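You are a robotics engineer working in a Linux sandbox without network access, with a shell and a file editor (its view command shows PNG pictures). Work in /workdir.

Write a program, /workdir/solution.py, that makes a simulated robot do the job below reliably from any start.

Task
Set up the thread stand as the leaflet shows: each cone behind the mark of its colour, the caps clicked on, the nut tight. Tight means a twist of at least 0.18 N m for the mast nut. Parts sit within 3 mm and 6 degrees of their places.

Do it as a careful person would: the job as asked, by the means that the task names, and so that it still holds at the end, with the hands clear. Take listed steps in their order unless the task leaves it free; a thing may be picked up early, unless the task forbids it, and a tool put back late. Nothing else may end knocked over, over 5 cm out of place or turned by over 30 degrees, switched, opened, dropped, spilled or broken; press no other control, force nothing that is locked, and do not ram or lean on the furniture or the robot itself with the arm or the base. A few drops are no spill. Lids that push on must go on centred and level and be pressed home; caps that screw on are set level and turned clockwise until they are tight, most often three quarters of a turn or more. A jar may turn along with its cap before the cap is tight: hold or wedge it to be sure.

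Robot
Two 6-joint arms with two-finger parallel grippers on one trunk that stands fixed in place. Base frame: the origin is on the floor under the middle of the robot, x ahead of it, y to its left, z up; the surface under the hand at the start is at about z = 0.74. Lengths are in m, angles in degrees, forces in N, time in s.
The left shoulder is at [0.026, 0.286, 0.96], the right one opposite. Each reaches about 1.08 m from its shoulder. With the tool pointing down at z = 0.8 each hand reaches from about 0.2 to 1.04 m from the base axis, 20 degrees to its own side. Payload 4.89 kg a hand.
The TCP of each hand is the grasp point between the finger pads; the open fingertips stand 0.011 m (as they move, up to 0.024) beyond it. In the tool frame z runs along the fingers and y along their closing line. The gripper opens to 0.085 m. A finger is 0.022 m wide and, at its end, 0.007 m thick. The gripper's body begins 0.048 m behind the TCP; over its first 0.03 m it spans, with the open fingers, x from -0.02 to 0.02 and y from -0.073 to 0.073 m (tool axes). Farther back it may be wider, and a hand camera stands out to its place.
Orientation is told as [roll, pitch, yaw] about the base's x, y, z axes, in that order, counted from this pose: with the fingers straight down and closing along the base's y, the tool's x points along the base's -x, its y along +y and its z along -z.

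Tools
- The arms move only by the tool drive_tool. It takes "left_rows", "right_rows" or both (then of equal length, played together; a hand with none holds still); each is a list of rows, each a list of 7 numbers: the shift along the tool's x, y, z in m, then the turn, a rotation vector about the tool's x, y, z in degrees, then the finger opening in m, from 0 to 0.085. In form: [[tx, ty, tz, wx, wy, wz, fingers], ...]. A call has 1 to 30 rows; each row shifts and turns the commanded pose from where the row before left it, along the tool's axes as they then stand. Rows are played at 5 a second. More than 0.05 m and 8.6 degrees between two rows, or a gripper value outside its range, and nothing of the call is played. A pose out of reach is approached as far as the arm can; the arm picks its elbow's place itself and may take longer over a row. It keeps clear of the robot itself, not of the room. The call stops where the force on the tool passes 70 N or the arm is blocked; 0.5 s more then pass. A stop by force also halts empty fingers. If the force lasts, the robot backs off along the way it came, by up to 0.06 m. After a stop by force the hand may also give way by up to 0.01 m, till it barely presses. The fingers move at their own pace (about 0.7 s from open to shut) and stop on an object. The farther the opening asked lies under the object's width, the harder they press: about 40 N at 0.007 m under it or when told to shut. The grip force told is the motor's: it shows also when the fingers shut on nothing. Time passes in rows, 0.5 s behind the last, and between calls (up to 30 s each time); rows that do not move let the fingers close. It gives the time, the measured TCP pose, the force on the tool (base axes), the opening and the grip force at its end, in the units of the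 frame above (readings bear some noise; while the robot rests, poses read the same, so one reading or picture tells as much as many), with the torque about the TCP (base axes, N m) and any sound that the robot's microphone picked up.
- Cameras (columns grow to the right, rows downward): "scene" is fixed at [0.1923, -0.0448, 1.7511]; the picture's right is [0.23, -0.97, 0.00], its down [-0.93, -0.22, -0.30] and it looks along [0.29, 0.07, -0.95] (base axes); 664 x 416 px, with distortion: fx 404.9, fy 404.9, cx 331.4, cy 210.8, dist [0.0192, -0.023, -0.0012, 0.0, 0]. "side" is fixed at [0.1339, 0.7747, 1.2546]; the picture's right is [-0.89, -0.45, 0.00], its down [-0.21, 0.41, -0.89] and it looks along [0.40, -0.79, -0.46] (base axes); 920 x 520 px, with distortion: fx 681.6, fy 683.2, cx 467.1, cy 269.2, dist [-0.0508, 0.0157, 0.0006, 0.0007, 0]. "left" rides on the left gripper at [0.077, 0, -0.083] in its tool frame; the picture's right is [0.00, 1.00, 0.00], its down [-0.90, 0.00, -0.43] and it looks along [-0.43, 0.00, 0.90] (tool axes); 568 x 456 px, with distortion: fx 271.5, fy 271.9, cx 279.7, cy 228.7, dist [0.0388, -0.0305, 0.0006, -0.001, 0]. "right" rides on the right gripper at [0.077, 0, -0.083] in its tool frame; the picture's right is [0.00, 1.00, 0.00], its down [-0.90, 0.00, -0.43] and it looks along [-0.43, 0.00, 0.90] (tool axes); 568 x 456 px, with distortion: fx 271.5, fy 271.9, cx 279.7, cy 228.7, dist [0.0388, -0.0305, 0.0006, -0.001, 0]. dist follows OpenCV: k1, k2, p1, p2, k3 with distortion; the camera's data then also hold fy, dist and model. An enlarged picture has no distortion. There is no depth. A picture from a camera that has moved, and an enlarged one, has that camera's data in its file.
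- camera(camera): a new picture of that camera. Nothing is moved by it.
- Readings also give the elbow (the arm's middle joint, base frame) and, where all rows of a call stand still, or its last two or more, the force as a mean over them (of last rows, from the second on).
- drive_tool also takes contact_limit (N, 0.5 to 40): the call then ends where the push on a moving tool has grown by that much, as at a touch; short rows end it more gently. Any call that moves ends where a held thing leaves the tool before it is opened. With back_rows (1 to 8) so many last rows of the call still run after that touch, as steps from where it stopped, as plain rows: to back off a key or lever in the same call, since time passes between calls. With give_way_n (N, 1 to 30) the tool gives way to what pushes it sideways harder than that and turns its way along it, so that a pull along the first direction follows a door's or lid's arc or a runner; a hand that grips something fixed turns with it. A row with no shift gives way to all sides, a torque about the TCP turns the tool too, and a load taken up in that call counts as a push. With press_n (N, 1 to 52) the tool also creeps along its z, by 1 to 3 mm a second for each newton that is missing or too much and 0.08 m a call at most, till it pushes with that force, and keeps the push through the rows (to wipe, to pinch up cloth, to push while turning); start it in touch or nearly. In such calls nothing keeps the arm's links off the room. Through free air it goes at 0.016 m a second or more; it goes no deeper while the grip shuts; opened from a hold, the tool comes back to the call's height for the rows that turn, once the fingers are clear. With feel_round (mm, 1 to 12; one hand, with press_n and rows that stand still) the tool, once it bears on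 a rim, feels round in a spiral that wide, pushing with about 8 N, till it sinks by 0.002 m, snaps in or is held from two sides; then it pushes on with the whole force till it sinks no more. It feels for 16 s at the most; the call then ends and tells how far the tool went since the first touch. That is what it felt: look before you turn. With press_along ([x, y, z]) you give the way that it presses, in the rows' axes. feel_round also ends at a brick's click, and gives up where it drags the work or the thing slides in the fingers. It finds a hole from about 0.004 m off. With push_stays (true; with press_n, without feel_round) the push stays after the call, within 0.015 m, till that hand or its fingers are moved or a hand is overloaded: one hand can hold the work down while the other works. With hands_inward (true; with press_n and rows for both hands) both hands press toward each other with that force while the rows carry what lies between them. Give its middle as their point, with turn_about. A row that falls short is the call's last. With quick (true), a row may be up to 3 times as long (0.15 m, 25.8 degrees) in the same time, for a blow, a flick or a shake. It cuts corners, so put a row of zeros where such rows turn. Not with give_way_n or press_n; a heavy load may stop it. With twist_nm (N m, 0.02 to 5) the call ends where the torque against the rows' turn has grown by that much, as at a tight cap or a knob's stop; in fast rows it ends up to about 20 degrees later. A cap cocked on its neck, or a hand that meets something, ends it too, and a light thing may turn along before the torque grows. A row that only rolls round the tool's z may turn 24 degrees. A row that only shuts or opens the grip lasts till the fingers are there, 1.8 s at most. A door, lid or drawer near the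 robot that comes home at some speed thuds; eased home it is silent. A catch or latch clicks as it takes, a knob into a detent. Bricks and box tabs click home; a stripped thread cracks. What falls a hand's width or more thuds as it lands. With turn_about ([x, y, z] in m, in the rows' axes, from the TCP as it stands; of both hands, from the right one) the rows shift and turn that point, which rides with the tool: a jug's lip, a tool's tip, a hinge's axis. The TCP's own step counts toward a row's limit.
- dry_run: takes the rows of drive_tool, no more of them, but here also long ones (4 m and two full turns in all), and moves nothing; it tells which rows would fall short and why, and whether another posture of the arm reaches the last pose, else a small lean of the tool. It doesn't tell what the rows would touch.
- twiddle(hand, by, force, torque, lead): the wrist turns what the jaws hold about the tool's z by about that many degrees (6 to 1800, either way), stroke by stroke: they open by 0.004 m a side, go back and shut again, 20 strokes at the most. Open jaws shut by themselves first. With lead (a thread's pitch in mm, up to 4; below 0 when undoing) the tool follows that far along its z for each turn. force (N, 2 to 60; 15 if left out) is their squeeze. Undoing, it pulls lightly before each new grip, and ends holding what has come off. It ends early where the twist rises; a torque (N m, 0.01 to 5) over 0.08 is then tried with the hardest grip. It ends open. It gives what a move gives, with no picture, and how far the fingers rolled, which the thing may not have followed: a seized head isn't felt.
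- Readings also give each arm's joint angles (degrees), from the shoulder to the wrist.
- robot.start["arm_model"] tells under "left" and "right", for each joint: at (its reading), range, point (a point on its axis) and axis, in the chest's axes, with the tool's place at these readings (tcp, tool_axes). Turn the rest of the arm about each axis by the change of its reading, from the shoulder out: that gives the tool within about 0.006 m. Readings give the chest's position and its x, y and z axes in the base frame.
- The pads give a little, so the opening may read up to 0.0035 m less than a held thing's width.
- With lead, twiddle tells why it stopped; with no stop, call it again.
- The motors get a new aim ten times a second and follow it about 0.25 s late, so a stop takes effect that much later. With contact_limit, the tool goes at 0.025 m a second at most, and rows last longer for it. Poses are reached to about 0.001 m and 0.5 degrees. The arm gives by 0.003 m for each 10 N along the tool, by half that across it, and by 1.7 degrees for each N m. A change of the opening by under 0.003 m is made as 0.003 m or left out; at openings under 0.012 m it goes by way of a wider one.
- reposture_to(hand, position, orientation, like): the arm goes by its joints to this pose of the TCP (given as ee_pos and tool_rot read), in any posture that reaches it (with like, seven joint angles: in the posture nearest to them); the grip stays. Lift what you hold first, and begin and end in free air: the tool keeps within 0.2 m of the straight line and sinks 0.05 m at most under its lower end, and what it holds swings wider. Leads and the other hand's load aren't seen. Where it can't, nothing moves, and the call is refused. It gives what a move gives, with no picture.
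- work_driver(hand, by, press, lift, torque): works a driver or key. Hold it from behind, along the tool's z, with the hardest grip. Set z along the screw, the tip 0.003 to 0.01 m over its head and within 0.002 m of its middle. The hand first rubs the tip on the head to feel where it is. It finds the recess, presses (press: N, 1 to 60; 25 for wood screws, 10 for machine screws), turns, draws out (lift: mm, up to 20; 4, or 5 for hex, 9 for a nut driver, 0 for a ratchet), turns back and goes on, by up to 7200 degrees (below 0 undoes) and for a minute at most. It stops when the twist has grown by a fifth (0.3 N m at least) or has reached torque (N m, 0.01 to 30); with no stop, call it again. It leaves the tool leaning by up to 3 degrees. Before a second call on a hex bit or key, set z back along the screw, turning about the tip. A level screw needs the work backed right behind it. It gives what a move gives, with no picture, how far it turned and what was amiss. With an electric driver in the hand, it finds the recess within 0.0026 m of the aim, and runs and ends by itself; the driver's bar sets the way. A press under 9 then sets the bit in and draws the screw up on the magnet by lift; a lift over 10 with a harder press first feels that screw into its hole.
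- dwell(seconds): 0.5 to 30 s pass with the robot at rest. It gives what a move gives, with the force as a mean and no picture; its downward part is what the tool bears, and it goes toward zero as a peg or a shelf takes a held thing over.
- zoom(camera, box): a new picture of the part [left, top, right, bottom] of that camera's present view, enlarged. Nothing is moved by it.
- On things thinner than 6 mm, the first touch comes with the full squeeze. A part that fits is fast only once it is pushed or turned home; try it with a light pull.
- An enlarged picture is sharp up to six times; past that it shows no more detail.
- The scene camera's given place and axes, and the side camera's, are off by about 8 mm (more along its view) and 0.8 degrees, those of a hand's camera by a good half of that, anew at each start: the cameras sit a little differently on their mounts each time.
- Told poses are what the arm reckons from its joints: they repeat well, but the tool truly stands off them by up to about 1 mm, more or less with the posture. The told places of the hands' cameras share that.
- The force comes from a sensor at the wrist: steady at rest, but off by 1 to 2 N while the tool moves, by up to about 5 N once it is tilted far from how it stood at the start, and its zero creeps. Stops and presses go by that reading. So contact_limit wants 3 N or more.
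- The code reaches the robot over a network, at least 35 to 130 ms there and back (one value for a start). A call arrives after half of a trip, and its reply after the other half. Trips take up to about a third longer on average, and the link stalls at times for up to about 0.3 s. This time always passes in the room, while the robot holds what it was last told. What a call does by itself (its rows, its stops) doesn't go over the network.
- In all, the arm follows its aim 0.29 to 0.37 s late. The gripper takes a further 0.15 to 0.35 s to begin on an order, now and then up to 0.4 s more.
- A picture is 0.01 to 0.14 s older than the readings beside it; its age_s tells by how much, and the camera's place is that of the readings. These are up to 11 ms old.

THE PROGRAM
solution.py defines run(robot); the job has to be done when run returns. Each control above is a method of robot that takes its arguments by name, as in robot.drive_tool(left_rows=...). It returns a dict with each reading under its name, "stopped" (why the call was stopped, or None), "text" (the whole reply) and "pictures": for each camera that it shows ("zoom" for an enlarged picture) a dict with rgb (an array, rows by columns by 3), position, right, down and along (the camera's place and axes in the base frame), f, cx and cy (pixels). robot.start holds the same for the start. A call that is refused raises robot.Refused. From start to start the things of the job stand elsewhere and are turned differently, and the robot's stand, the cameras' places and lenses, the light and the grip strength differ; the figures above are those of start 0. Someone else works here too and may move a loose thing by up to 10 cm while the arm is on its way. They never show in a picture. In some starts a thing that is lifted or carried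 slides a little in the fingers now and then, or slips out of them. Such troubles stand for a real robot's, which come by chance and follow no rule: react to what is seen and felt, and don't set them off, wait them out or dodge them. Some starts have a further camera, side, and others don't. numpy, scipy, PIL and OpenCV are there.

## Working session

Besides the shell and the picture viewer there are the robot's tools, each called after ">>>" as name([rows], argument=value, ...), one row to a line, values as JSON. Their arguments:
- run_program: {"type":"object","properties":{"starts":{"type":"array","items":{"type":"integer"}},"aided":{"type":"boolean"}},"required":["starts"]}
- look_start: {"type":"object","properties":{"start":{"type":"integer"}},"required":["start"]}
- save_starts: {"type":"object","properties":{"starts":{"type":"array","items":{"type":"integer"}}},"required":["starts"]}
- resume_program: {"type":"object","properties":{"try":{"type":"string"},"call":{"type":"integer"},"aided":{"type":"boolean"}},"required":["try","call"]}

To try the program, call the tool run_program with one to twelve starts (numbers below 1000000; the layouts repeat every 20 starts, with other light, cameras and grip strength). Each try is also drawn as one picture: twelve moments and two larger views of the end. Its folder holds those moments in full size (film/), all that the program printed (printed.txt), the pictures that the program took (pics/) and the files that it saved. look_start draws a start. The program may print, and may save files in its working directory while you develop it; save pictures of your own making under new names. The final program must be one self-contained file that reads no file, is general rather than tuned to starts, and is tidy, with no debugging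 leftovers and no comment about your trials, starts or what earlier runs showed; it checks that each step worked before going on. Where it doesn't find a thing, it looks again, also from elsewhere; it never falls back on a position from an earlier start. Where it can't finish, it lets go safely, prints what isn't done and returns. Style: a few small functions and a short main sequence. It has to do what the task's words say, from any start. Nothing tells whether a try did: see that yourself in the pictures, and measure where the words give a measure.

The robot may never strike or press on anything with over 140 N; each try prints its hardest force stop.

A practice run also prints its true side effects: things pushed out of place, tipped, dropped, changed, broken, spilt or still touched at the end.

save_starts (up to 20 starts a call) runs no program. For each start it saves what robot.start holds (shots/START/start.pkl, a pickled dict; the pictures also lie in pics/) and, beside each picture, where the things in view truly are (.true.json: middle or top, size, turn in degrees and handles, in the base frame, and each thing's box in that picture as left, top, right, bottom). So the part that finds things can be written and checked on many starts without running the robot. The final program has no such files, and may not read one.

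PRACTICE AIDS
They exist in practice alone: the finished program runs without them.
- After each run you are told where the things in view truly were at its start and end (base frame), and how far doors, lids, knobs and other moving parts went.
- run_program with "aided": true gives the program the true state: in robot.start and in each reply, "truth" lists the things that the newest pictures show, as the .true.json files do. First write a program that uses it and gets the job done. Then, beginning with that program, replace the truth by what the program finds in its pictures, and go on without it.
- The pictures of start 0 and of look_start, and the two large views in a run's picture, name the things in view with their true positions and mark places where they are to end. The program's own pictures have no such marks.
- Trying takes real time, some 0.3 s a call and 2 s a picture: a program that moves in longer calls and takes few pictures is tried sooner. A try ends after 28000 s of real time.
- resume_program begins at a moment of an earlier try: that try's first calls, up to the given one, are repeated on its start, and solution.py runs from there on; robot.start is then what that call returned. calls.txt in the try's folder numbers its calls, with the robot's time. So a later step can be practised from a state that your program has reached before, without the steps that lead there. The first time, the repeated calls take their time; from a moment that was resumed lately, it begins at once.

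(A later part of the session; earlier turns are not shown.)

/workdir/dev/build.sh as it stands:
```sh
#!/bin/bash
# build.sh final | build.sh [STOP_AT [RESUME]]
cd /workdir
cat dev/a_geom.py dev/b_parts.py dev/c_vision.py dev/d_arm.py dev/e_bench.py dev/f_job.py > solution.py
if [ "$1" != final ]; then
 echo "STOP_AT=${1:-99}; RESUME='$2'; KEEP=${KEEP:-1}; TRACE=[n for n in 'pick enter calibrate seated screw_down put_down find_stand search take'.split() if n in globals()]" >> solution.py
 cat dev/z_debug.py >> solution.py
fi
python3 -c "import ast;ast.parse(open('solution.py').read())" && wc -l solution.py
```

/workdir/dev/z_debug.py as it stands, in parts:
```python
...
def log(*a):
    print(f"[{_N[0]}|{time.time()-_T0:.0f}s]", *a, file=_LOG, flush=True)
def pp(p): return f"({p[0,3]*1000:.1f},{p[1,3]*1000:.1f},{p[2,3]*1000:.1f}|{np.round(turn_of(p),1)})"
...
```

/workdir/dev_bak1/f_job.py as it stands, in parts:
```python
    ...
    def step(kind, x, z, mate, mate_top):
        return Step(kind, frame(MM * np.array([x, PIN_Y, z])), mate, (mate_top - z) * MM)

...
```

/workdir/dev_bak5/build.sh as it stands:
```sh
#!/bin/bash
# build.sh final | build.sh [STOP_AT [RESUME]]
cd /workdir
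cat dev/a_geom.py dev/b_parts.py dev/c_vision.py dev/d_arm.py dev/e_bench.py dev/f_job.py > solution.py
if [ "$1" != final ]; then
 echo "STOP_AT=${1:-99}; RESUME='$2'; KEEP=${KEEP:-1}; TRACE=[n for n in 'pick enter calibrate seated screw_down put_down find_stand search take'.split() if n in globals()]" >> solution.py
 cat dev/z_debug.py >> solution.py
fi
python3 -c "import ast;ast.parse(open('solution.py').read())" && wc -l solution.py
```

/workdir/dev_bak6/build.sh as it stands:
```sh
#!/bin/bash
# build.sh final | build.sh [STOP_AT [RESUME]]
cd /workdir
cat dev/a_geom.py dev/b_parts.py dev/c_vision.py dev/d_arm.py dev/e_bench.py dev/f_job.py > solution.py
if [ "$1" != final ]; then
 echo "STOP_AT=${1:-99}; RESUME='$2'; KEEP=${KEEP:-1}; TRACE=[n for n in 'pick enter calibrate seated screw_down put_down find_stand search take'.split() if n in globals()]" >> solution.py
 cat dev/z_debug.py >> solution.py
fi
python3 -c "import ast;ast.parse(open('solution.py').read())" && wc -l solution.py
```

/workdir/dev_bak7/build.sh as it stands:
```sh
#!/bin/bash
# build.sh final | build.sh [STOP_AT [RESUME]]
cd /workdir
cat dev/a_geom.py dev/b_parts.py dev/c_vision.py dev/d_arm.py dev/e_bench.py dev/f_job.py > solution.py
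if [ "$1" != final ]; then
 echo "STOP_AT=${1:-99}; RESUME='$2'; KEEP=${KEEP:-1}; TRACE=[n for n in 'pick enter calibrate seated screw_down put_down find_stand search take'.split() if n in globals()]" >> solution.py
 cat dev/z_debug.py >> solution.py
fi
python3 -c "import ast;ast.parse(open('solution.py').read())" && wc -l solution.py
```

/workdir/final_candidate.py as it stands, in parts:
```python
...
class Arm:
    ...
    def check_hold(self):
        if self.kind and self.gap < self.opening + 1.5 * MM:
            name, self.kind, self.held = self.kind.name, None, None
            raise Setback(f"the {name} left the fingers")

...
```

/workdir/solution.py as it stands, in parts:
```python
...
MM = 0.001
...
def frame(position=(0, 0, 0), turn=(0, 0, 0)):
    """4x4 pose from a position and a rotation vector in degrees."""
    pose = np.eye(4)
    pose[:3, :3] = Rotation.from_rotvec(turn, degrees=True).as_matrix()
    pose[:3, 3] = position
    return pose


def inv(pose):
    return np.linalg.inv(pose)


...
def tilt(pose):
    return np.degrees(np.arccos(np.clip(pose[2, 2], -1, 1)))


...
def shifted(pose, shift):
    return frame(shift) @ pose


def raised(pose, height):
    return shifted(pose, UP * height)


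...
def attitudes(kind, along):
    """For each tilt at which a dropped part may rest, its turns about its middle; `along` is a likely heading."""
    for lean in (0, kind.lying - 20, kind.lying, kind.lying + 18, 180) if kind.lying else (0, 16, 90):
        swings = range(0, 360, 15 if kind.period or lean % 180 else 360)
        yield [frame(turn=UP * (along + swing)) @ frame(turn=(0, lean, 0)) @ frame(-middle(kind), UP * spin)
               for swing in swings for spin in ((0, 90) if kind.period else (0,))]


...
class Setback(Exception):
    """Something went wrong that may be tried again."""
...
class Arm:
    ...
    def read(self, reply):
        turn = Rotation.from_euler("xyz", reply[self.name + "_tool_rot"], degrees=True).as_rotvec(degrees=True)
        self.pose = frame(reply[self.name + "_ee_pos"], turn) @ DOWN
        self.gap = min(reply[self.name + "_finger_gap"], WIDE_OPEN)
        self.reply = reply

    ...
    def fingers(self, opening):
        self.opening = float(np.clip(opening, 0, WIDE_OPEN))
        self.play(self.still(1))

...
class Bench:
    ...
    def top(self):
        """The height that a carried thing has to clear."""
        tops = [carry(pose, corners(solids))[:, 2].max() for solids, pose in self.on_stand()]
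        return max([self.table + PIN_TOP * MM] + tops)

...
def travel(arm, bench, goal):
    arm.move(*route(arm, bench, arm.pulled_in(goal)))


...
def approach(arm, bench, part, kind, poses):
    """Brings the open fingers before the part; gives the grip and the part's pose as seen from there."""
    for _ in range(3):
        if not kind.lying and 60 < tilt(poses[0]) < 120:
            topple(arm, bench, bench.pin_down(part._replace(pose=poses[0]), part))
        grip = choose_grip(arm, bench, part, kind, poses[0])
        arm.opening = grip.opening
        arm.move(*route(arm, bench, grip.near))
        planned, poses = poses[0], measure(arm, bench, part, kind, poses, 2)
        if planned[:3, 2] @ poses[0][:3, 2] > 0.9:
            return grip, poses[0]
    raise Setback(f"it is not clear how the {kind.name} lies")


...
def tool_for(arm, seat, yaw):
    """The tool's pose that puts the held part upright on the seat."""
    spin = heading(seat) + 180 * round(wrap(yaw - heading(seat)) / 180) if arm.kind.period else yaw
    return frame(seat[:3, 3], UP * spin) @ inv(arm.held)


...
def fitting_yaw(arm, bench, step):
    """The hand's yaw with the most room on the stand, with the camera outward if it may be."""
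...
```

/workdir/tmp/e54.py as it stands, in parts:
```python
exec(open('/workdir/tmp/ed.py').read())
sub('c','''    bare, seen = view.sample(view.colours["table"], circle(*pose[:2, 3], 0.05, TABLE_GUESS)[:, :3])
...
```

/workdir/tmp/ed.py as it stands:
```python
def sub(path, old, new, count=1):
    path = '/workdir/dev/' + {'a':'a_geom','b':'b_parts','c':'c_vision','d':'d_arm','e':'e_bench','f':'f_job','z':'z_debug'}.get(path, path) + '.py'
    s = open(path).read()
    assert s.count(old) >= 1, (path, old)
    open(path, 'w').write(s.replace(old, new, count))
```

View /workdir/runs/046_start187/film.png

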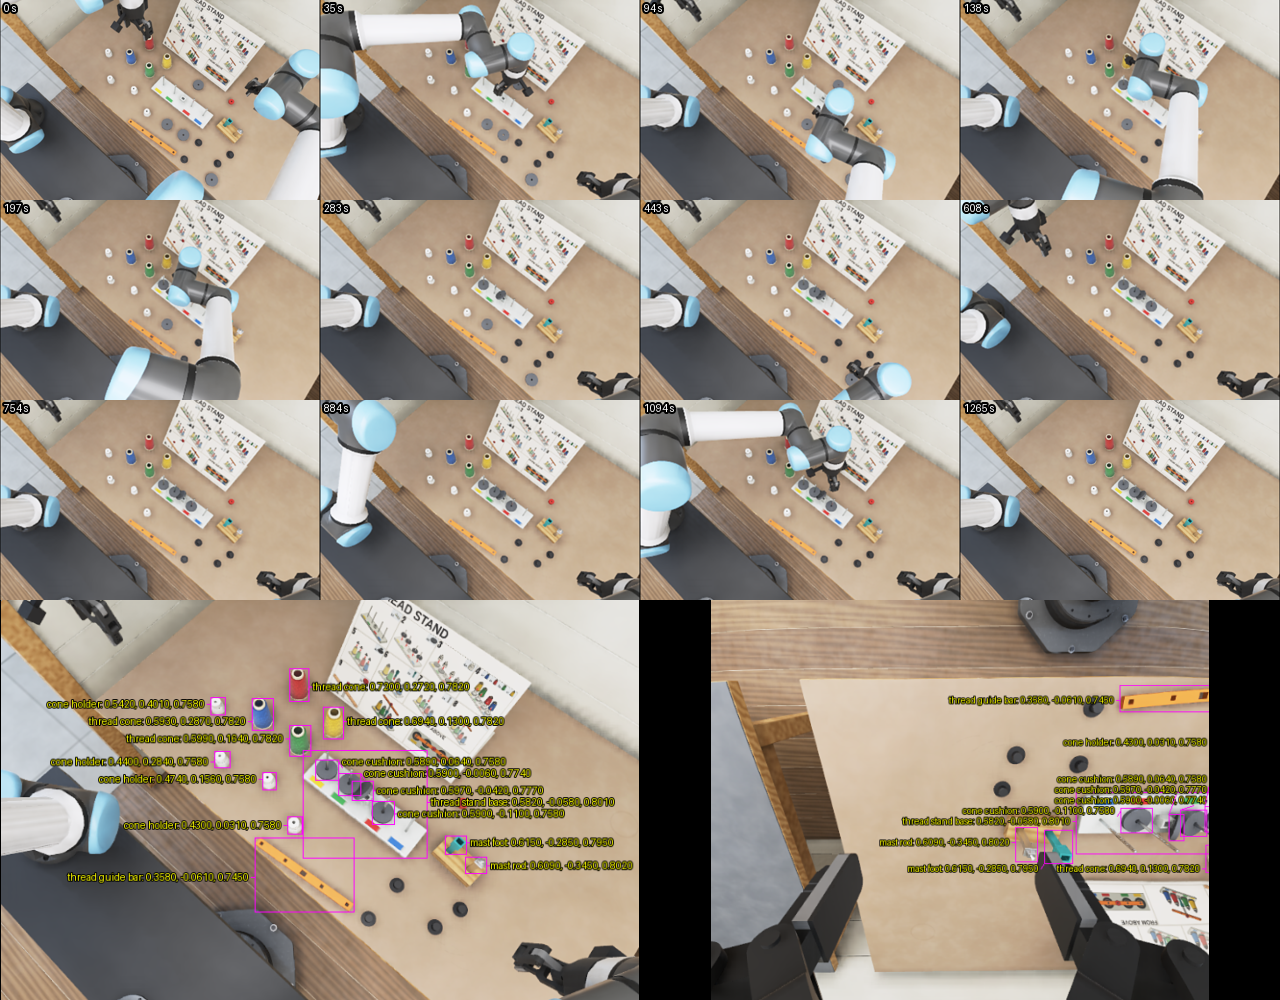

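```bash
cd /workdir; for f in $(ls -d runs/03[0-9]_* runs/04*_*); do l=$f/log.txt; [ -f $l ] || l=$f/printed.txt; n=$(grep -c "left the fingers" $l); d=$(grep -c "DROP" $l); [ $n -gt 0 ] && echo "$f drops=$d $(grep -h "Setback: the .* left the fingers" $l | sed 's/.*Setback: the //; s/ left the fingers//' | tr '\n' ',') => $(tail -1 $f/printed.txt | cut -c1-50)"; done; ls -d runs/03[0-9]_* runs/04*_* | cut -c6-8 | uniq -c | tr '\n' ' '; cat dev/sum.sh dev/lg.sh
```

```text
runs/031_start66 drops=0 nut, => The thread stand is set up.
runs/031_start69 drops=0 holder,red cone, => The thread stand is set up.
runs/032_start73 drops=0 holder,red cone,cap, => The thread stand is set up.
runs/032_start75 drops=0 blue cone,nut, => nut not fitted
runs/032_start77 drops=0 mast rod, => The thread stand is set up.
runs/032_start79 drops=0 yellow cone, => The thread stand is set up.
runs/032_start86 drops=0 cushion,cushion, => The thread stand is set up.
runs/032_start89 drops=0 holder,holder,holder, => The thread stand is set up.
runs/033_start75 drops=0 nut, => The thread stand is set up.
runs/035_start95 drops=0 nut, => The thread stand is set up.
runs/035_start97 drops=0 blue cone, => The thread stand is set up.
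runs/040_start117 drops=0 red cone, => The thread stand is set up.
runs/040_start139 drops=0 cap, => The thread stand is set up.
runs/040_start149 drops=0 yellow cone,guide bar, => The thread stand is set up.
runs/040_start170 drops=0 cushion, => The thread stand is set up.
runs/040_start83 drops=0 cushion,holder, => The thread stand is set up.
runs/043_start102 drops=4 cushion, => The thread stand is set up.
runs/046_start187 drops=0 cushion,cushion, => cushion not fitted; holder not fitted; holder not 
runs/046_start192 drops=0 blue cone, => The thread stand is set up.
      6 030      12 031      10 032       1 033       1 034      12 035      10 040       1 041       2 042       2 043       2 044       1 045      12 046 #!/bin/bash
# sum.sh runprefix : setbacks by step
for d in /workdir/runs/$1*/; do echo "== $(basename $d) $(grep -E '\] END' $d/log.txt | cut -d' ' -f1)"; awk '/==== STEP/{s=$4" "$5} /SETBACK|Traceback|Error/{m=$0; sub(/.*SETBACK /,"",m); k=s": "m; if(k==last){n++} else {if(last)print "  "c" "last (n>1?" x"n:""); last=k; n=1; c=$1}} END{if(last)print "  "c" "last (n>1?" x"n:"")}' $d/log.txt | cut -c1-150 | head -${N:-12}; done
#!/bin/bash
# lg.sh rundir [from-regex [n]]
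f=$(ls -d /workdir/runs/$1*/ | head -1)log.txt
if [ -n "$2" ]; then grep -m1 -A${3:-60} -E "$2" $f; else cat $f; fi | grep -v '^ ' | sed 's/  */ /g; s/, /,/g' | cut -c1-${W:-230}
```

```bash
cd /workdir; cat tmp/ed.py; python3 - <<'E'
exec(open('/workdir/tmp/ed.py').read())
sub('c', "if kind.lying else (0, 16, 90):", "if kind.lying else (0, 16, 32, 48, 64, 90):")
sub('f', "if not kind.lying and 60 < tilt(poses[0]) < 120:", "if not kind.lying and 72 < tilt(poses[0]) < 108:")
E
cat > tmp/hook2.py <<'E'

_install = install; _done = set(); _rng = []
def install(arm, bench, step):
    if not _rng: _rng.append(np.random.default_rng(int(abs(bench.stand[0, 3]) * 1e6)))
    rng = _rng[0]
    if step.number in DROPS and step.number not in _done:
        _done.add(step.number); kind = arm.kind
        yaw = fitting_yaw(arm, bench, step)
        seat = bench.stand @ step.seat
        beside = raised(tool_for(arm, seat, yaw), bench.top() + 0.015 - seat[2, 3]) @ frame([-0.035, 0, 0])
        beside = shifted(beside, np.r_[rng.normal(0, 0.008, 2), 0])
        travel(arm, bench, beside)
        log("DROP", kind.name, pp(inv(bench.stand) @ arm.pose @ arm.held))
        arm.fingers(kind.width * MM + 0.004); arm.kind = arm.held = None
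        raise Setback(f"the {kind.name} was let fall")
    return _install(arm, bench, step)
E
KEEP=0 dev/build.sh 4; echo "DROPS=(0,1,2,3)" >> solution.py; cat tmp/hook2.py >> solution.py
```

```text
def sub(path, old, new, count=1):
    path = '/workdir/dev/' + {'a':'a_geom','b':'b_parts','c':'c_vision','d':'d_arm','e':'e_bench','f':'f_job','z':'z_debug'}.get(path, path) + '.py'
    s = open(path).read()
    assert s.count(old) >= 1, (path, old)
    open(path, 'w').write(s.replace(old, new, count))
1918 solution.py
```

>>> run_program(starts=[187,102,105,110,121,133,148,156], aided=true)

```text
start 187: the program ran to its end; ended at 1291 s after 690 calls; force stops 0; side effects: none; picture: runs/047_start187/film.png
truly, at the start (base frame, m): thread stand base middle [0.582, -0.058, 0.801], turned -90.0 degrees; cone cushion middle [0.45, -0.077, 0.744], turned 4.0 degrees; cone holder middle [0.542, 0.401, 0.758], turned 129.0 degrees; thread cone middle [0.694, 0.13, 0.782], turned -107.0 degrees; cone cushion middle [0.707, -0.067, 0.744], turned -60.0 degrees; cone holder middle [0.43, 0.031, 0.758], turned 21.0 degrees; thread cone middle [0.599, 0.164, 0.782], turned -117.0 degrees; cone cushion middle [0.386, -0.382, 0.744], turned 108.0 degrees; cone holder middle [0.474, 0.156, 0.758], turned -164.0 degrees; thread cone middle [0.72, 0.272, 0.782], turned -91.0 degrees; cone cushion middle [0.46, -0.167, 0.744], turned -87.0 degrees; cone holder middle [0.44, 0.284, 0.758], turned -137.0 degrees; thread cone middle [0.593, 0.287, 0.782], turned -94.0 degrees; mast foot middle [0.615, -0.285, 0.795], turned -96.0 degrees; mast rod middle [0.609, -0.345, 0.802], turned -96.0 degrees; thread guide bar middle [0.358, -0.061, 0.745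], turned -85.0 degrees
truly, at the end (base frame, m): thread stand base middle [0.582, -0.058, 0.801], turned -90.0 degrees; cone cushion middle [0.59, -0.006, 0.81], turned 58.0 degrees; cone holder middle [0.542, 0.401, 0.758], turned 129.0 degrees; thread cone middle [0.694, 0.13, 0.782], turned -107.0 degrees; cone cushion middle [0.585, -0.017, 0.78], turned -170.0 degrees; cone holder middle [0.43, 0.031, 0.758], turned 21.0 degrees; thread cone middle [0.599, 0.164, 0.782], turned -117.0 degrees; cone cushion middle [0.59, -0.006, 0.819], turned 15.0 degrees; cone holder middle [0.474, 0.156, 0.758], turned -164.0 degrees; thread cone middle [0.72, 0.272, 0.782], turned -91.0 degrees; cone cushion middle [0.59, 0.063, 0.758], turned 48.0 degrees; cone holder middle [0.44, 0.284, 0.758], turned -137.0 degrees; thread cone middle [0.593, 0.287, 0.782], turned -94.0 degrees; mast foot middle [0.615, -0.285, 0.795], turned -96.0 degrees; mast rod middle [0.609, -0.345, 0.802], turned -96.0 degrees; thread guide bar middle [0.358, -0.061, 0.745], turned -85.0 degrees
cushion not fitted; cushion not fitted; holder not fitted; holder not fitted; holder not fitted; holder not fitted; yell

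start 102: the program ran to its end; ended at 740 s after 407 calls; force stops 0; side effects: none; picture: runs/047_start102/film.png
truly, at the start (base frame, m): thread stand base middle [0.472, 0.07, 0.801], turned -90.0 degrees; cone cushion middle [0.57, 0.201, 0.744], turned -122.0 degrees; cone holder middle [0.315, 0.431, 0.758], turned 43.0 degrees; thread cone middle [0.58, 0.299, 0.782], turned -80.0 degrees; cone cushion middle [0.373, 0.066, 0.744], turned 81.0 degrees; cone holder middle [0.424, 0.44, 0.758], turned 90.0 degrees; thread cone middle [0.437, 0.308, 0.782], turned -84.0 degrees; cone cushion middle [0.286, -0.252, 0.744], turned -155.0 degrees; cone holder middle [0.571, 0.121, 0.758], turned -102.0 degrees; thread cone middle [0.638, 0.39, 0.782], turned -66.0 degrees; cone cushion middle [0.372, -0.046, 0.744], turned -121.0 degrees; cone holder middle [0.369, 0.221, 0.758], turned -148.0 degrees; thread cone middle [0.519, 0.418, 0.782], turned -98.0 degrees; mast foot middle [0.505, -0.156, 0.795], turned -85.0 degrees; mast rod middle [0.511, -0.215, 0.802], turned -85.0 degrees; thread guide bar middle [0.305, 0.07, 0.745], turned -90.0 degrees
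truly, at the end (base frame, m): thread stand base middle [0.472, 0.07, 0.801], turned -90.0 degrees; cone cushion middle [0.48, 0.192, 0.758], turned 107.0 degrees; cone holder middle [0.315, 0.431, 0.758], turned 43.0 degrees; thread cone middle [0.58, 0.299, 0.782], turned -80.0 degrees; cone cushion middle [0.48, 0.122, 0.758], turned 75.0 degrees; cone holder middle [0.424, 0.44, 0.758], turned 90.0 degrees; thread cone middle [0.437, 0.308, 0.782], turned -84.0 degrees; cone cushion middle [0.48, -0.053, 0.758], turned -90.0 degrees; cone holder middle [0.571, 0.121, 0.758], turned -102.0 degrees; thread cone middle [0.638, 0.39, 0.782], turned -66.0 degrees; cone cushion middle [0.48, 0.018, 0.758], turned 52.0 degrees; cone holder middle [0.369, 0.221, 0.758], turned -148.0 degrees; thread cone middle [0.519, 0.418, 0.782], turned -98.0 degrees; mast foot middle [0.505, -0.156, 0.795], turned -85.0 degrees; mast rod middle [0.511, -0.215, 0.802], turned -85.0 degrees; thread guide bar middle [0.305, 0.07, 0.745], turned -90.0 degrees

start 105: the program ran to its end; ended at 614 s after 308 calls; force stops 0; side effects: none; picture: runs/047_start105/film.png
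truly, at the start (base frame, m): thread stand base middle [0.508, 0.04, 0.801], turned -90.0 degrees; cone cushion middle [0.642, 0.07, 0.744], turned 2.0 degrees; cone holder middle [0.352, 0.218, 0.758], turned -21.0 degrees; thread cone middle [0.624, 0.202, 0.782], turned -76.0 degrees; cone cushion middle [0.417, 0.134, 0.744], turned 91.0 degrees; cone holder middle [0.416, 0.029, 0.758], turned -149.0 degrees; thread cone middle [0.542, 0.254, 0.782], turned -92.0 degrees; cone cushion middle [0.629, -0.034, 0.744], turned -102.0 degrees; cone holder middle [0.396, 0.326, 0.758], turned -79.0 degrees; thread cone middle [0.651, 0.318, 0.782], turned -99.0 degrees; cone cushion middle [0.416, -0.089, 0.744], turned 100.0 degrees; cone holder middle [0.497, 0.439, 0.758], turned 5.0 degrees; thread cone middle [0.552, 0.333, 0.782], turned -90.0 degrees; mast foot middle [0.552, -0.188, 0.795], turned -89.0 degrees; mast rod middle [0.553, -0.248, 0.802], turned -89.0 degrees; thread guide bar middle [0.355, 0.034, 0.745], turned -90.0 degrees
truly, at the end (base frame, m): thread stand base middle [0.508, 0.04, 0.801], turned -90.0 degrees; cone cushion middle [0.516, 0.092, 0.758], turned 31.0 degrees; cone holder middle [0.352, 0.218, 0.758], turned -21.0 degrees; thread cone middle [0.624, 0.202, 0.782], turned -76.0 degrees; cone cushion middle [0.516, 0.162, 0.758], turned 161.0 degrees; cone holder middle [0.416, 0.029, 0.758], turned -149.0 degrees; thread cone middle [0.542, 0.254, 0.782], turned -92.0 degrees; cone cushion middle [0.516, -0.083, 0.758], turned 169.0 degrees; cone holder middle [0.396, 0.326, 0.758], turned -79.0 degrees; thread cone middle [0.651, 0.318, 0.782], turned -99.0 degrees; cone cushion middle [0.516, -0.012, 0.758], turned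 -80.0 degrees; cone holder middle [0.497, 0.439, 0.758], turned 5.0 degrees; thread cone middle [0.552, 0.333, 0.782], turned -90.0 degrees; mast foot middle [0.552, -0.188, 0.795], turned -89.0 degrees; mast rod middle [0.553, -0.248, 0.802], turned -89.0 degrees; thread guide bar middle [0.355, 0.034, 0.745], turned -90.0 degrees

start 110: the program ran to its end; ended at 1305 s after 738 calls; force stops 0; side effects: none; picture: runs/047_start110/film.png
truly, at the start (base frame, m): thread stand base middle [0.478, 0.01, 0.801], turned 174.0 degrees; cone cushion middle [0.389, 0.189, 0.744], turned -171.0 degrees; cone holder middle [0.398, 0.114, 0.758], turned 143.0 degrees; thread cone middle [0.662, 0.192, 0.782], turned -86.0 degrees; cone cushion middle [0.599, -0.167, 0.744], turned -90.0 degrees; cone holder middle [0.382, 0.361, 0.758], turned -42.0 degrees; thread cone middle [0.553, 0.134, 0.782], turned -94.0 degrees; cone cushion middle [0.425, -0.131, 0.744], turned -85.0 degrees; cone holder middle [0.722, 0.365, 0.758], turned 174.0 degrees; thread cone middle [0.639, 0.279, 0.782], turned -106.0 degrees; cone cushion middle [0.628, -0.394, 0.744], turned -87.0 degrees; cone holder middle [0.66, 0.108, 0.758], turned -13.0 degrees; thread cone middle [0.556, 0.311, 0.782], turned -111.0 degrees; mast foot middle [0.554, -0.258, 0.795], turned -88.0 degrees; mast rod middle [0.556, -0.318, 0.802], turned -88.0 degrees; thread guide bar middle [0.328, -0.237, 0.745], turned -99.0 degrees
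truly, at the end (base frame, m): thread stand base middle [0.479, 0.01, 0.801], turned 174.0 degrees; cone cushion middle [0.529, -0.004, 0.768], turned -95.0 degrees; cone holder middle [0.398, 0.114, 0.758], turned 143.0 degrees; thread cone middle [0.662, 0.192, 0.782], turned -86.0 degrees; cone cushion middle [0.599, -0.011, 0.758], turned 3.0 degrees; cone holder middle [0.382, 0.361, 0.758], turned -42.0 degrees; thread cone middle [0.553, 0.134, 0.782], turned -94.0 degrees; cone cushion middle [0.559, 0.009, 0.764], turned -39.0 degrees; cone holder middle [0.722, 0.365, 0.758], turned 174.0 degrees; thread cone middle [0.639, 0.279, 0.782], turned -106.0 degrees; cone cushion middle [0.426, 0.008, 0.758], turned 40.0 degrees; cone holder middle [0.66, 0.108, 0.758], turned -13.0 degrees; thread cone middle [0.556, 0.311, 0.782], turned -111.0 degrees; mast foot middle [0.554, -0.258, 0.795], turned -88.0 degrees; mast rod middle [0.556, -0.318, 0.802], turned -88.0 degrees; thread guide bar middle [0.328, -0.237, 0.745], turned -99.0 degrees
cushion not fitted; holder not fitted; holder not fitted; holder not fitted; holder not fitted; yellow cone not fitted;

start 121: the program ran to its end; ended at 558 s after 305 calls; force stops 0; side effects: none; picture: runs/047_start121/film.png
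truly, at the start (base frame, m): thread stand base middle [0.522, 0.02, 0.801], turned -90.0 degrees; cone cushion middle [0.351, 0.342, 0.744], turned -3.0 degrees; cone holder middle [0.415, 0.263, 0.758], turned -8.0 degrees; thread cone middle [0.645, 0.252, 0.782], turned -105.0 degrees; cone cushion middle [0.416, 0.066, 0.744], turned -100.0 degrees; cone holder middle [0.438, -0.064, 0.758], turned 165.0 degrees; thread cone middle [0.52, 0.25, 0.782], turned -78.0 degrees; cone cushion middle [0.647, 0.14, 0.744], turned -145.0 degrees; cone holder middle [0.715, 0.328, 0.758], turned 127.0 degrees; thread cone middle [0.637, 0.367, 0.782], turned -120.0 degrees; cone cushion middle [0.343, -0.176, 0.744], turned -108.0 degrees; cone holder middle [0.439, 0.145, 0.758], turned -5.0 degrees; thread cone middle [0.462, 0.367, 0.782], turned -73.0 degrees; mast foot middle [0.555, -0.203, 0.795], turned -85.0 degrees; mast rod middle [0.561, -0.262, 0.802], turned -85.0 degrees; thread guide bar middle [0.332, 0.019, 0.745], turned -83.0 degrees
truly, at the end (base frame, m): thread stand base middle [0.522, 0.02, 0.801], turned -90.0 degrees; cone cushion middle [0.53, -0.102, 0.758], turned -74.0 degrees; cone holder middle [0.415, 0.263, 0.758], turned -8.0 degrees; thread cone middle [0.645, 0.252, 0.782], turned -105.0 degrees; cone cushion middle [0.53, 0.072, 0.758], turned -75.0 degrees; cone holder middle [0.438, -0.064, 0.758], turned 165.0 degrees; thread cone middle [0.52, 0.25, 0.782], turned -78.0 degrees; cone cushion middle [0.53, 0.142, 0.758], turned -16.0 degrees; cone holder middle [0.715, 0.328, 0.758], turned 127.0 degrees; thread cone middle [0.637, 0.367, 0.782], turned -120.0 degrees; cone cushion middle [0.53, -0.032, 0.758], turned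 88.0 degrees; cone holder middle [0.439, 0.145, 0.758], turned -5.0 degrees; thread cone middle [0.462, 0.367, 0.782], turned -73.0 degrees; mast foot middle [0.555, -0.203, 0.795], turned -85.0 degrees; mast rod middle [0.561, -0.262, 0.802], turned -85.0 degrees; thread guide bar middle [0.332, 0.019, 0.745], turned -83.0 degrees

start 133: the program ran to its end; ended at 669 s after 358 calls; force stops 0; side effects: none; picture: runs/047_start133/film.png
truly, at the start (base frame, m): thread stand base middle [0.671, 0.012, 0.801], turned -88.0 degrees; cone cushion middle [0.571, 0.121, 0.744], turned 162.0 degrees; cone holder middle [0.565, 0.226, 0.758], turned -170.0 degrees; thread cone middle [0.767, 0.227, 0.782], turned -88.0 degrees; cone cushion middle [0.483, 0.224, 0.744], turned -39.0 degrees; cone holder middle [0.685, 0.404, 0.758], turned -153.0 degrees; thread cone middle [0.634, 0.221, 0.782], turned 164.0 degrees; cone cushion middle [0.765, -0.017, 0.744], turned -86.0 degrees; cone holder middle [0.781, 0.138, 0.758], turned 131.0 degrees; thread cone middle [0.768, 0.32, 0.782], turned -85.0 degrees; cone cushion middle [0.492, -0.203, 0.744], turned -3.0 degrees; cone holder middle [0.512, 0.358, 0.758], turned -179.0 degrees; thread cone middle [0.651, 0.333, 0.782], turned -100.0 degrees; mast foot middle [0.711, -0.195, 0.795], turned -94.0 degrees; mast rod middle [0.707, -0.255, 0.802], turned -94.0 degrees; thread guide bar middle [0.476, -0.007, 0.745], turned 106.0 degrees
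truly, at the end (base frame, m): thread stand base middle [0.671, 0.012, 0.801], turned -88.0 degrees; cone cushion middle [0.675, 0.134, 0.758], turned -8.0 degrees; cone holder middle [0.565, 0.226, 0.758], turned -170.0 degrees; thread cone middle [0.767, 0.227, 0.782], turned -88.0 degrees; cone cushion middle [0.678, 0.064, 0.758], turned 50.0 degrees; cone holder middle [0.685, 0.404, 0.758], turned -153.0 degrees; thread cone middle [0.634, 0.221, 0.782], turned 164.0 degrees; cone cushion middle [0.683, -0.111, 0.758], turned 151.0 degrees; cone holder middle [0.781, 0.138, 0.758], turned 131.0 degrees; thread cone middle [0.768, 0.32, 0.782], turned -85.0 degrees; cone cushion middle [0.68, -0.04, 0.758], turned -43.0 degrees; cone holder middle [0.512, 0.358, 0.758], turned -179.0 degrees; thread cone middle [0.651, 0.333, 0.782], turned -100.0 degrees; mast foot middle [0.711, -0.195, 0.795], turned -94.0 degrees; mast rod middle [0.707, -0.255, 0.802], turned -94.0 degrees; thread guide bar middle [0.476, -0.007, 0.745], turned 106.0 degrees

start 148: the program ran to its end; ended at 632 s after 341 calls; force stops 0; side effects: none; picture: runs/047_start148/film.png
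truly, at the start (base frame, m): thread stand base middle [0.61, -0.047, 0.801], turned 103.0 degrees; cone cushion middle [0.384, 0.331, 0.744], turned 98.0 degrees; cone holder middle [0.397, 0.188, 0.758], turned -15.0 degrees; thread cone middle [0.69, 0.2, 0.782], turned -94.0 degrees; cone cushion middle [0.483, 0.007, 0.744], turned -97.0 degrees; cone holder middle [0.474, 0.216, 0.758], turned 164.0 degrees; thread cone middle [0.469, 0.124, 0.782], turned -113.0 degrees; cone cushion middle [0.48, -0.075, 0.744], turned -90.0 degrees; cone holder middle [0.565, 0.315, 0.758], turned 18.0 degrees; thread cone middle [0.79, 0.207, 0.782], turned -57.0 degrees; cone cushion middle [0.427, -0.401, 0.744], turned -7.0 degrees; cone holder middle [0.636, 0.406, 0.758], turned 158.0 degrees; thread cone middle [0.591, 0.236, 0.782], turned -93.0 degrees; mast foot middle [0.603, -0.301, 0.795], turned -82.0 degrees; mast rod middle [0.612, -0.36, 0.802], turned -82.0 degrees; thread guide bar middle [0.416, -0.08, 0.745], turned 94.0 degrees
truly, at the end (base frame, m): thread stand base middle [0.61, -0.047, 0.801], turned 103.0 degrees; cone cushion middle [0.575, 0.071, 0.758], turned -102.0 degrees; cone holder middle [0.397, 0.188, 0.758], turned -15.0 degrees; thread cone middle [0.69, 0.2, 0.782], turned -94.0 degrees; cone cushion middle [0.591, 0.001, 0.758], turned -178.0 degrees; cone holder middle [0.474, 0.216, 0.758], turned 164.0 degrees; thread cone middle [0.469, 0.124, 0.782], turned -113.0 degrees; cone cushion middle [0.63, -0.168, 0.758], turned 167.0 degrees; cone holder middle [0.565, 0.315, 0.758], turned 18.0 degrees; thread cone middle [0.79, 0.207, 0.782], turned -57.0 degrees; cone cushion middle [0.614, -0.1, 0.758], turned -105.0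 degrees; cone holder middle [0.636, 0.406, 0.758], turned 158.0 degrees; thread cone middle [0.591, 0.236, 0.782], turned -93.0 degrees; mast foot middle [0.603, -0.301, 0.795], turned -82.0 degrees; mast rod middle [0.612, -0.36, 0.802], turned -82.0 degrees; thread guide bar middle [0.416, -0.08, 0.745], turned 94.0 degrees

start 156: the program ran to its end; ended at 651 s after 339 calls; force stops 0; side effects: none; picture: runs/047_start156/film.png
truly, at the start (base frame, m): thread stand base middle [0.527, -0.082, 0.801], turned -90.0 degrees; cone cushion middle [0.411, -0.027, 0.744], turned 100.0 degrees; cone holder middle [0.655, 0.034, 0.758], turned 63.0 degrees; thread cone middle [0.638, 0.128, 0.782], turned -5.0 degrees; cone cushion middle [0.322, -0.15, 0.744], turned 146.0 degrees; cone holder middle [0.537, 0.34, 0.758], turned -138.0 degrees; thread cone middle [0.561, 0.15, 0.782], turned -84.0 degrees; cone cushion middle [0.624, -0.083, 0.744], turned -18.0 degrees; cone holder middle [0.469, 0.319, 0.758], turned -73.0 degrees; thread cone middle [0.626, 0.224, 0.782], turned -93.0 degrees; cone cushion middle [0.37, -0.466, 0.744], turned -15.0 degrees; cone holder middle [0.789, 0.176, 0.758], turned 3.0 degrees; thread cone middle [0.514, 0.231, 0.782], turned -97.0 degrees; mast foot middle [0.559, -0.355, 0.795], turned -81.0 degrees; mast rod middle [0.568, -0.414, 0.802], turned -81.0 degrees; thread guide bar middle [0.376, 0.161, 0.745], turned -108.0 degrees
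truly, at the end (base frame, m): thread stand base middle [0.527, -0.082, 0.801], turned -90.0 degrees; cone cushion middle [0.536, -0.204, 0.758], turned 76.0 degrees; cone holder middle [0.655, 0.034, 0.758], turned 63.0 degrees; thread cone middle [0.638, 0.128, 0.782], turned -5.0 degrees; cone cushion middle [0.534, -0.029, 0.758], turned -59.0 degrees; cone holder middle [0.537, 0.34, 0.758], turned -138.0 degrees; thread cone middle [0.561, 0.15, 0.782], turned -84.0 degrees; cone cushion middle [0.534, 0.04, 0.758], turned -132.0 degrees; cone holder middle [0.469, 0.319, 0.758], turned -73.0 degrees; thread cone middle [0.626, 0.224, 0.782], turned -93.0 degrees; cone cushion middle [0.535, -0.134, 0.758], turned -59.0 degrees; cone holder middle [0.789, 0.176, 0.758], turned 3.0 degrees; thread cone middle [0.514, 0.231, 0.782], turned -97.0 degrees; mast foot middle [0.559, -0.355, 0.795], turned -81.0 degrees; mast rod middle [0.568, -0.414, 0.802], turned -81.0 degrees; thread guide bar middle [0.376, 0.161, 0.745], turned -108.0 degrees
```

```bash
cd /workdir; N=22 dev/sum.sh 047; grep -h "DROP\|measured" runs/047_start187/log.txt | cut -c1-220 | head -30
```

```text
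== 047_start102 [407|848s]
  [267|616s] 3 cushion: no cushion where it seemed to be
== 047_start105 [308|746s]
== 047_start110 [738|1291s]
  [157|372s] 1 cushion: the left arm was held up
  [195|462s] 1 cushion: the right arm was held up
  [248|574s] 2 cushion: no cushion where it seemed to be
  [321|721s] 2 cushion: a cap is in the way
  [329|732s] 2 cushion: the fingers met something on the way to the cap
  [390|826s] 3 cushion: the fingers missed the cushion
  [421|877s] 3 cushion: no cushion where it seemed to be
  [449|918s] 3 cushion: no cushion was found x12
== 047_start121 [305|678s]
== 047_start133 [358|801s]
  [251|598s] 2 cushion: the cushion stood on its edge
== 047_start148 [341|749s]
  [251|575s] 3 cushion: no cushion where it seemed to be
== 047_start156 [339|788s]
== 047_start187 [690|1234s]
  [279|605s] 2 cushion: no cushion where it seemed to be x14
[52|115s] measured cushion 1 hub [ 459.7 -167.   745.1] tilt 0.0 head -163.3 TRUE {'name': 'cone cushion', 'centre': [0.46, -0.167, 0.744], 'size': [0.054, 0.054, 0.009], 'yaw': -87.0, 'tilt': 0, 'foot_top_z': [0.74, 0.7
[55|118s] measured cushion 1 hub [ 459.9 -167.1  745.3] tilt 0.0 head -179.2 TRUE {'name': 'cone cushion', 'centre': [0.46, -0.167, 0.744], 'size': [0.054, 0.054, 0.009], 'yaw': -87.0, 'tilt': 0, 'foot_top_z': [0.74, 0.7
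[59|127s] DROP cushion (-91.3,6.6,136.9|[ 0.2  0.2 -0.1])
[92|216s] measured cushion 18 hub [588.5  32.2 759.4] tilt 0.0 head 137.9 TRUE {'name': 'cone cushion', 'centre': [0.588, 0.033, 0.758], 'size': [0.054, 0.054, 0.009], 'yaw': -170.0, 'tilt': 0, 'foot_top_z': [0.754, 0.76
[95|223s] measured cushion 1 hub [588.4  32.3 759.5] tilt 0.0 head 125.7 TRUE {'name': 'cone cushion', 'centre': [0.588, 0.033, 0.758], 'size': [0.054, 0.054, 0.009], 'yaw': -170.0, 'tilt': 0, 'foot_top_z': [0.754, 0.763
[113|256s] measured cushion 1 hub [707.3 -66.7 745.1] tilt 0.0 head -172.8 TRUE {'name': 'cone cushion', 'centre': [0.707, -0.067, 0.744], 'size': [0.054, 0.054, 0.009], 'yaw': -60.0, 'tilt': 0, 'foot_top_z': [0.74, 0.74
[116|260s] measured cushion 1 hub [707.5 -66.9 745.2] tilt 0.0 head -172.8 TRUE {'name': 'cone cushion', 'centre': [0.707, -0.067, 0.744], 'size': [0.054, 0.054, 0.009], 'yaw': -60.0, 'tilt': 0, 'foot_top_z': [0.74, 0.74
[120|268s] DROP cushion (-22.1,9.1,135.4|[0.1 0.2 0. ])
[152|350s] measured cushion 17 hub [449.8 -77.4 745.1] tilt 0.0 head -179.8 TRUE {'name': 'cone cushion', 'centre': [0.45, -0.077, 0.744], 'size': [0.054, 0.054, 0.009], 'yaw': 4.0, 'tilt': 0, 'foot_top_z': [0.74, 0.749]
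[155|355s] measured cushion 2 hub [450.  -77.4 745. ] tilt 0.0 head -166.8 TRUE {'name': 'cone cushion', 'centre': [0.45, -0.077, 0.744], 'size': [0.054, 0.054, 0.009], 'yaw': 4.0, 'tilt': 0, 'foot_top_z': [0.74, 0.749]}
[229|510s] measured cushion 17 hub [ 386.4 -382.5  745.2] tilt 0.0 head -129.5 TRUE {'name': 'cone cushion', 'centre': [0.386, -0.382, 0.744], 'size': [0.054, 0.054, 0.009], 'yaw': 108.0, 'tilt': 0, 'foot_top_z': [0.74, 
[232|515s] measured cushion 2 hub [ 386.7 -382.2  745.4] tilt 0.0 head 132.5 TRUE {'name': 'cone cushion', 'centre': [0.386, -0.382, 0.744], 'size': [0.054, 0.054, 0.009], 'yaw': 108.0, 'tilt': 0, 'foot_top_z': [0.74, 0.
```

```bash
cd /workdir; grep -h "DROP\|measured\|SETBACK\|STEP" runs/047_start110/log.txt | cut -c1-200 | sed 's/loose:.*//' | head -60
```

```text
[48|109s] ==== STEP 0 cushion try 0 
[51|117s] measured cushion 1 hub [ 599.4 -166.5  745.4] tilt 0.0 head -175.9 TRUE {'name': 'cone cushion', 'centre': [0.599, -0.167, 0.744], 'size': [0.054, 0.054, 0.009], 'yaw': -90.0, 'tilt': 0, 'fo
[54|121s] measured cushion 1 hub [ 599.6 -166.2  745.5] tilt 0.0 head -164.0 TRUE {'name': 'cone cushion', 'centre': [0.599, -0.167, 0.744], 'size': [0.054, 0.054, 0.009], 'yaw': -90.0, 'tilt': 0, 'fo
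[58|128s] DROP cushion (-155.3,-12.0,135.9|[   0.1   -0.1 -134.9])
[61|131s] ==== STEP 0 cushion try 1 
[92|225s] measured cushion 17 hub [634.2   4.1 759.7] tilt 0.0 head 169.8 TRUE {'name': 'cone cushion', 'centre': [0.634, 0.004, 0.758], 'size': [0.054, 0.054, 0.009], 'yaw': -52.0, 'tilt': 0, 'foot_t
[95|232s] measured cushion 2 hub [634.4   3.9 759.9] tilt 0.0 head 118.1 TRUE {'name': 'cone cushion', 'centre': [0.634, 0.004, 0.758], 'size': [0.054, 0.054, 0.009], 'yaw': -52.0, 'tilt': 0, 'foot_to
[108|254s] ==== STEP 1 cushion try 0 
[113|263s] measured cushion 1 hub [ 425.1 -130.3  745.5] tilt 0.0 head -161.1 TRUE {'name': 'cone cushion', 'centre': [0.425, -0.131, 0.744], 'size': [0.054, 0.054, 0.009], 'yaw': -85.0, 'tilt': 0, 'f
[116|266s] measured cushion 1 hub [ 425.7 -130.5  745.4] tilt 0.0 head -168.2 TRUE {'name': 'cone cushion', 'centre': [0.425, -0.131, 0.744], 'size': [0.054, 0.054, 0.009], 'yaw': -85.0, 'tilt': 0, 'f
[120|274s] DROP cushion (-81.3,-7.4,134.7|[  -0.3    0.4 -135.4])
[123|276s] ==== STEP 1 cushion try 1 
[154|366s] measured cushion 20 hub [558.8   8.4 764.8] tilt 12.0 head 154.8 TRUE {'name': 'cone cushion', 'centre': [0.559, 0.008, 0.764], 'size': [0.054, 0.054, 0.009], 'yaw': -41.0, 'tilt': 12, 'foo
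[157|372s] SETBACK the left arm was held up
[160|375s] ==== STEP 1 cushion try 2 
[192|455s] measured cushion 20 hub [559.    8.9 764.5] tilt 12.0 head 155.0 TRUE {'name': 'cone cushion', 'centre': [0.559, 0.009, 0.764], 'size': [0.054, 0.054, 0.009], 'yaw': -40.0, 'tilt': 12, 'foo
[195|462s] SETBACK the right arm was held up
[200|469s] ==== STEP 1 cushion try 3 
[227|539s] measured cushion 17 hub [389.3 188.5 745.5] tilt 0.0 head 162.5 TRUE {'name': 'cone cushion', 'centre': [0.389, 0.189, 0.744], 'size': [0.054, 0.054, 0.009], 'yaw': -171.0, 'tilt': 0, 'foot
[230|544s] measured cushion 2 hub [389.6 188.8 745.7] tilt 0.0 head -176.0 TRUE {'name': 'cone cushion', 'centre': [0.389, 0.189, 0.744], 'size': [0.054, 0.054, 0.009], 'yaw': -171.0, 'tilt': 0, 'foot
[245|568s] ==== STEP 2 cushion try 0 
[248|574s] SETBACK no cushion where it seemed to be
[250|575s] ==== STEP 2 cushion try 1 
[280|641s] measured cushion 1 hub [ 628.2 -393.7  745.3] tilt 0.0 head 176.1 TRUE {'name': 'cone cushion', 'centre': [0.628, -0.394, 0.744], 'size': [0.054, 0.054, 0.009], 'yaw': -87.0, 'tilt': 0, 'fo
[283|645s] measured cushion 1 hub [ 628.6 -393.7  745.4] tilt 0.0 head -167.5 TRUE {'name': 'cone cushion', 'centre': [0.628, -0.394, 0.744], 'size': [0.054, 0.054, 0.009], 'yaw': -87.0, 'tilt': 0, 'f
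[287|653s] DROP cushion (21.0,-0.9,135.0|[  0.4   0.2 179.9])
[290|655s] ==== STEP 2 cushion try 2 
[320|720s] measured cushion 1 hub [455.9  61.3 744.7] tilt 0.0 head 115.4 TRUE {'name': 'cone cushion', 'centre': [0.45, 0.062, 0.757], 'size': [0.054, 0.054, 0.009], 'yaw': 139.0, 'tilt': 151, 'foot_
[321|721s] SETBACK a cap is in the way
[324|725s] measured cap 1 hub [464.9  73.4 749.1] tilt 0.0 head -118.4 TRUE {'name': 'cone cushion', 'centre': [0.45, 0.062, 0.757], 'size': [0.054, 0.054, 0.009], 'yaw': 139.0, 'tilt': 151, 'foot_top
[327|730s] measured cap 1 hub [466.2  72.2 748.8] tilt 0.0 head -116.4 TRUE {'name': 'cone cushion', 'centre': [0.45, 0.062, 0.757], 'size': [0.054, 0.054, 0.009], 'yaw': 139.0, 'tilt': 151, 'foot_top
[329|732s] SETBACK the fingers met something on the way to the cap
[334|737s] ==== STEP 2 cushion try 3 
[362|784s] measured cushion 20 hub [450.2  62.7 757.3] tilt 28.0 head 84.0 TRUE {'name': 'cone cushion', 'centre': [0.45, 0.062, 0.756], 'size': [0.054, 0.054, 0.009], 'yaw': 139.0, 'tilt': 152, 'foot
[365|789s] measured cushion 2 hub [450.5  62.9 757.2] tilt 28.3 head 83.9 TRUE {'name': 'cone cushion', 'centre': [0.45, 0.062, 0.756], 'size': [0.054, 0.054, 0.009], 'yaw': 139.0, 'tilt': 152, 'foot_
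[378|811s] ==== STEP 3 cushion try 0 
[383|820s] measured cushion 1 hub [253.  349.9 766.5] tilt 62.7 head -71.8 TRUE {'name': 'cone holder', 'centre': [0.382, 0.361, 0.758], 'size': [0.036, 0.036, 0.036], 'yaw': -42.0, 'tilt': 0, 'foot_t
[386|822s] measured cushion 1 hub [252.8 349.8 766.3] tilt 62.9 head -70.6 TRUE {'name': 'cone holder', 'centre': [0.382, 0.361, 0.758], 'size': [0.036, 0.036, 0.036], 'yaw': -42.0, 'tilt': 0, 'foot_t
[390|826s] SETBACK the fingers missed the cushion
[392|827s] ==== STEP 3 cushion try 1 
[421|877s] SETBACK no cushion where it seemed to be
[423|878s] ==== STEP 3 cushion try 2 
[449|918s] SETBACK no cushion was found
[451|920s] ==== STEP 3 cushion try 3 
[476|956s] SETBACK no cushion was found
[478|958s] ==== STEP 3 cushion try 4 
[502|994s] SETBACK no cushion was found
[504|995s] ==== STEP 3 cushion try 5 
[528|1027s] SETBACK no cushion was found
[530|1028s] ==== STEP 3 cushion try 6 
[555|1060s] SETBACK no cushion was found
[557|1061s] ==== STEP 3 cushion try 7 
[581|1092s] SETBACK no cushion was found
[583|1093s] ==== STEP 3 cushion try 8 
[607|1125s] SETBACK no cushion was found
[609|1126s] ==== STEP 3 cushion try 9 
[633|1161s] SETBACK no cushion was found
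[635|1162s] ==== STEP 3 cushion try 10 
[659|1194s] SETBACK no cushion was found
[661|1195s] ==== STEP 3 cushion try 11 
```

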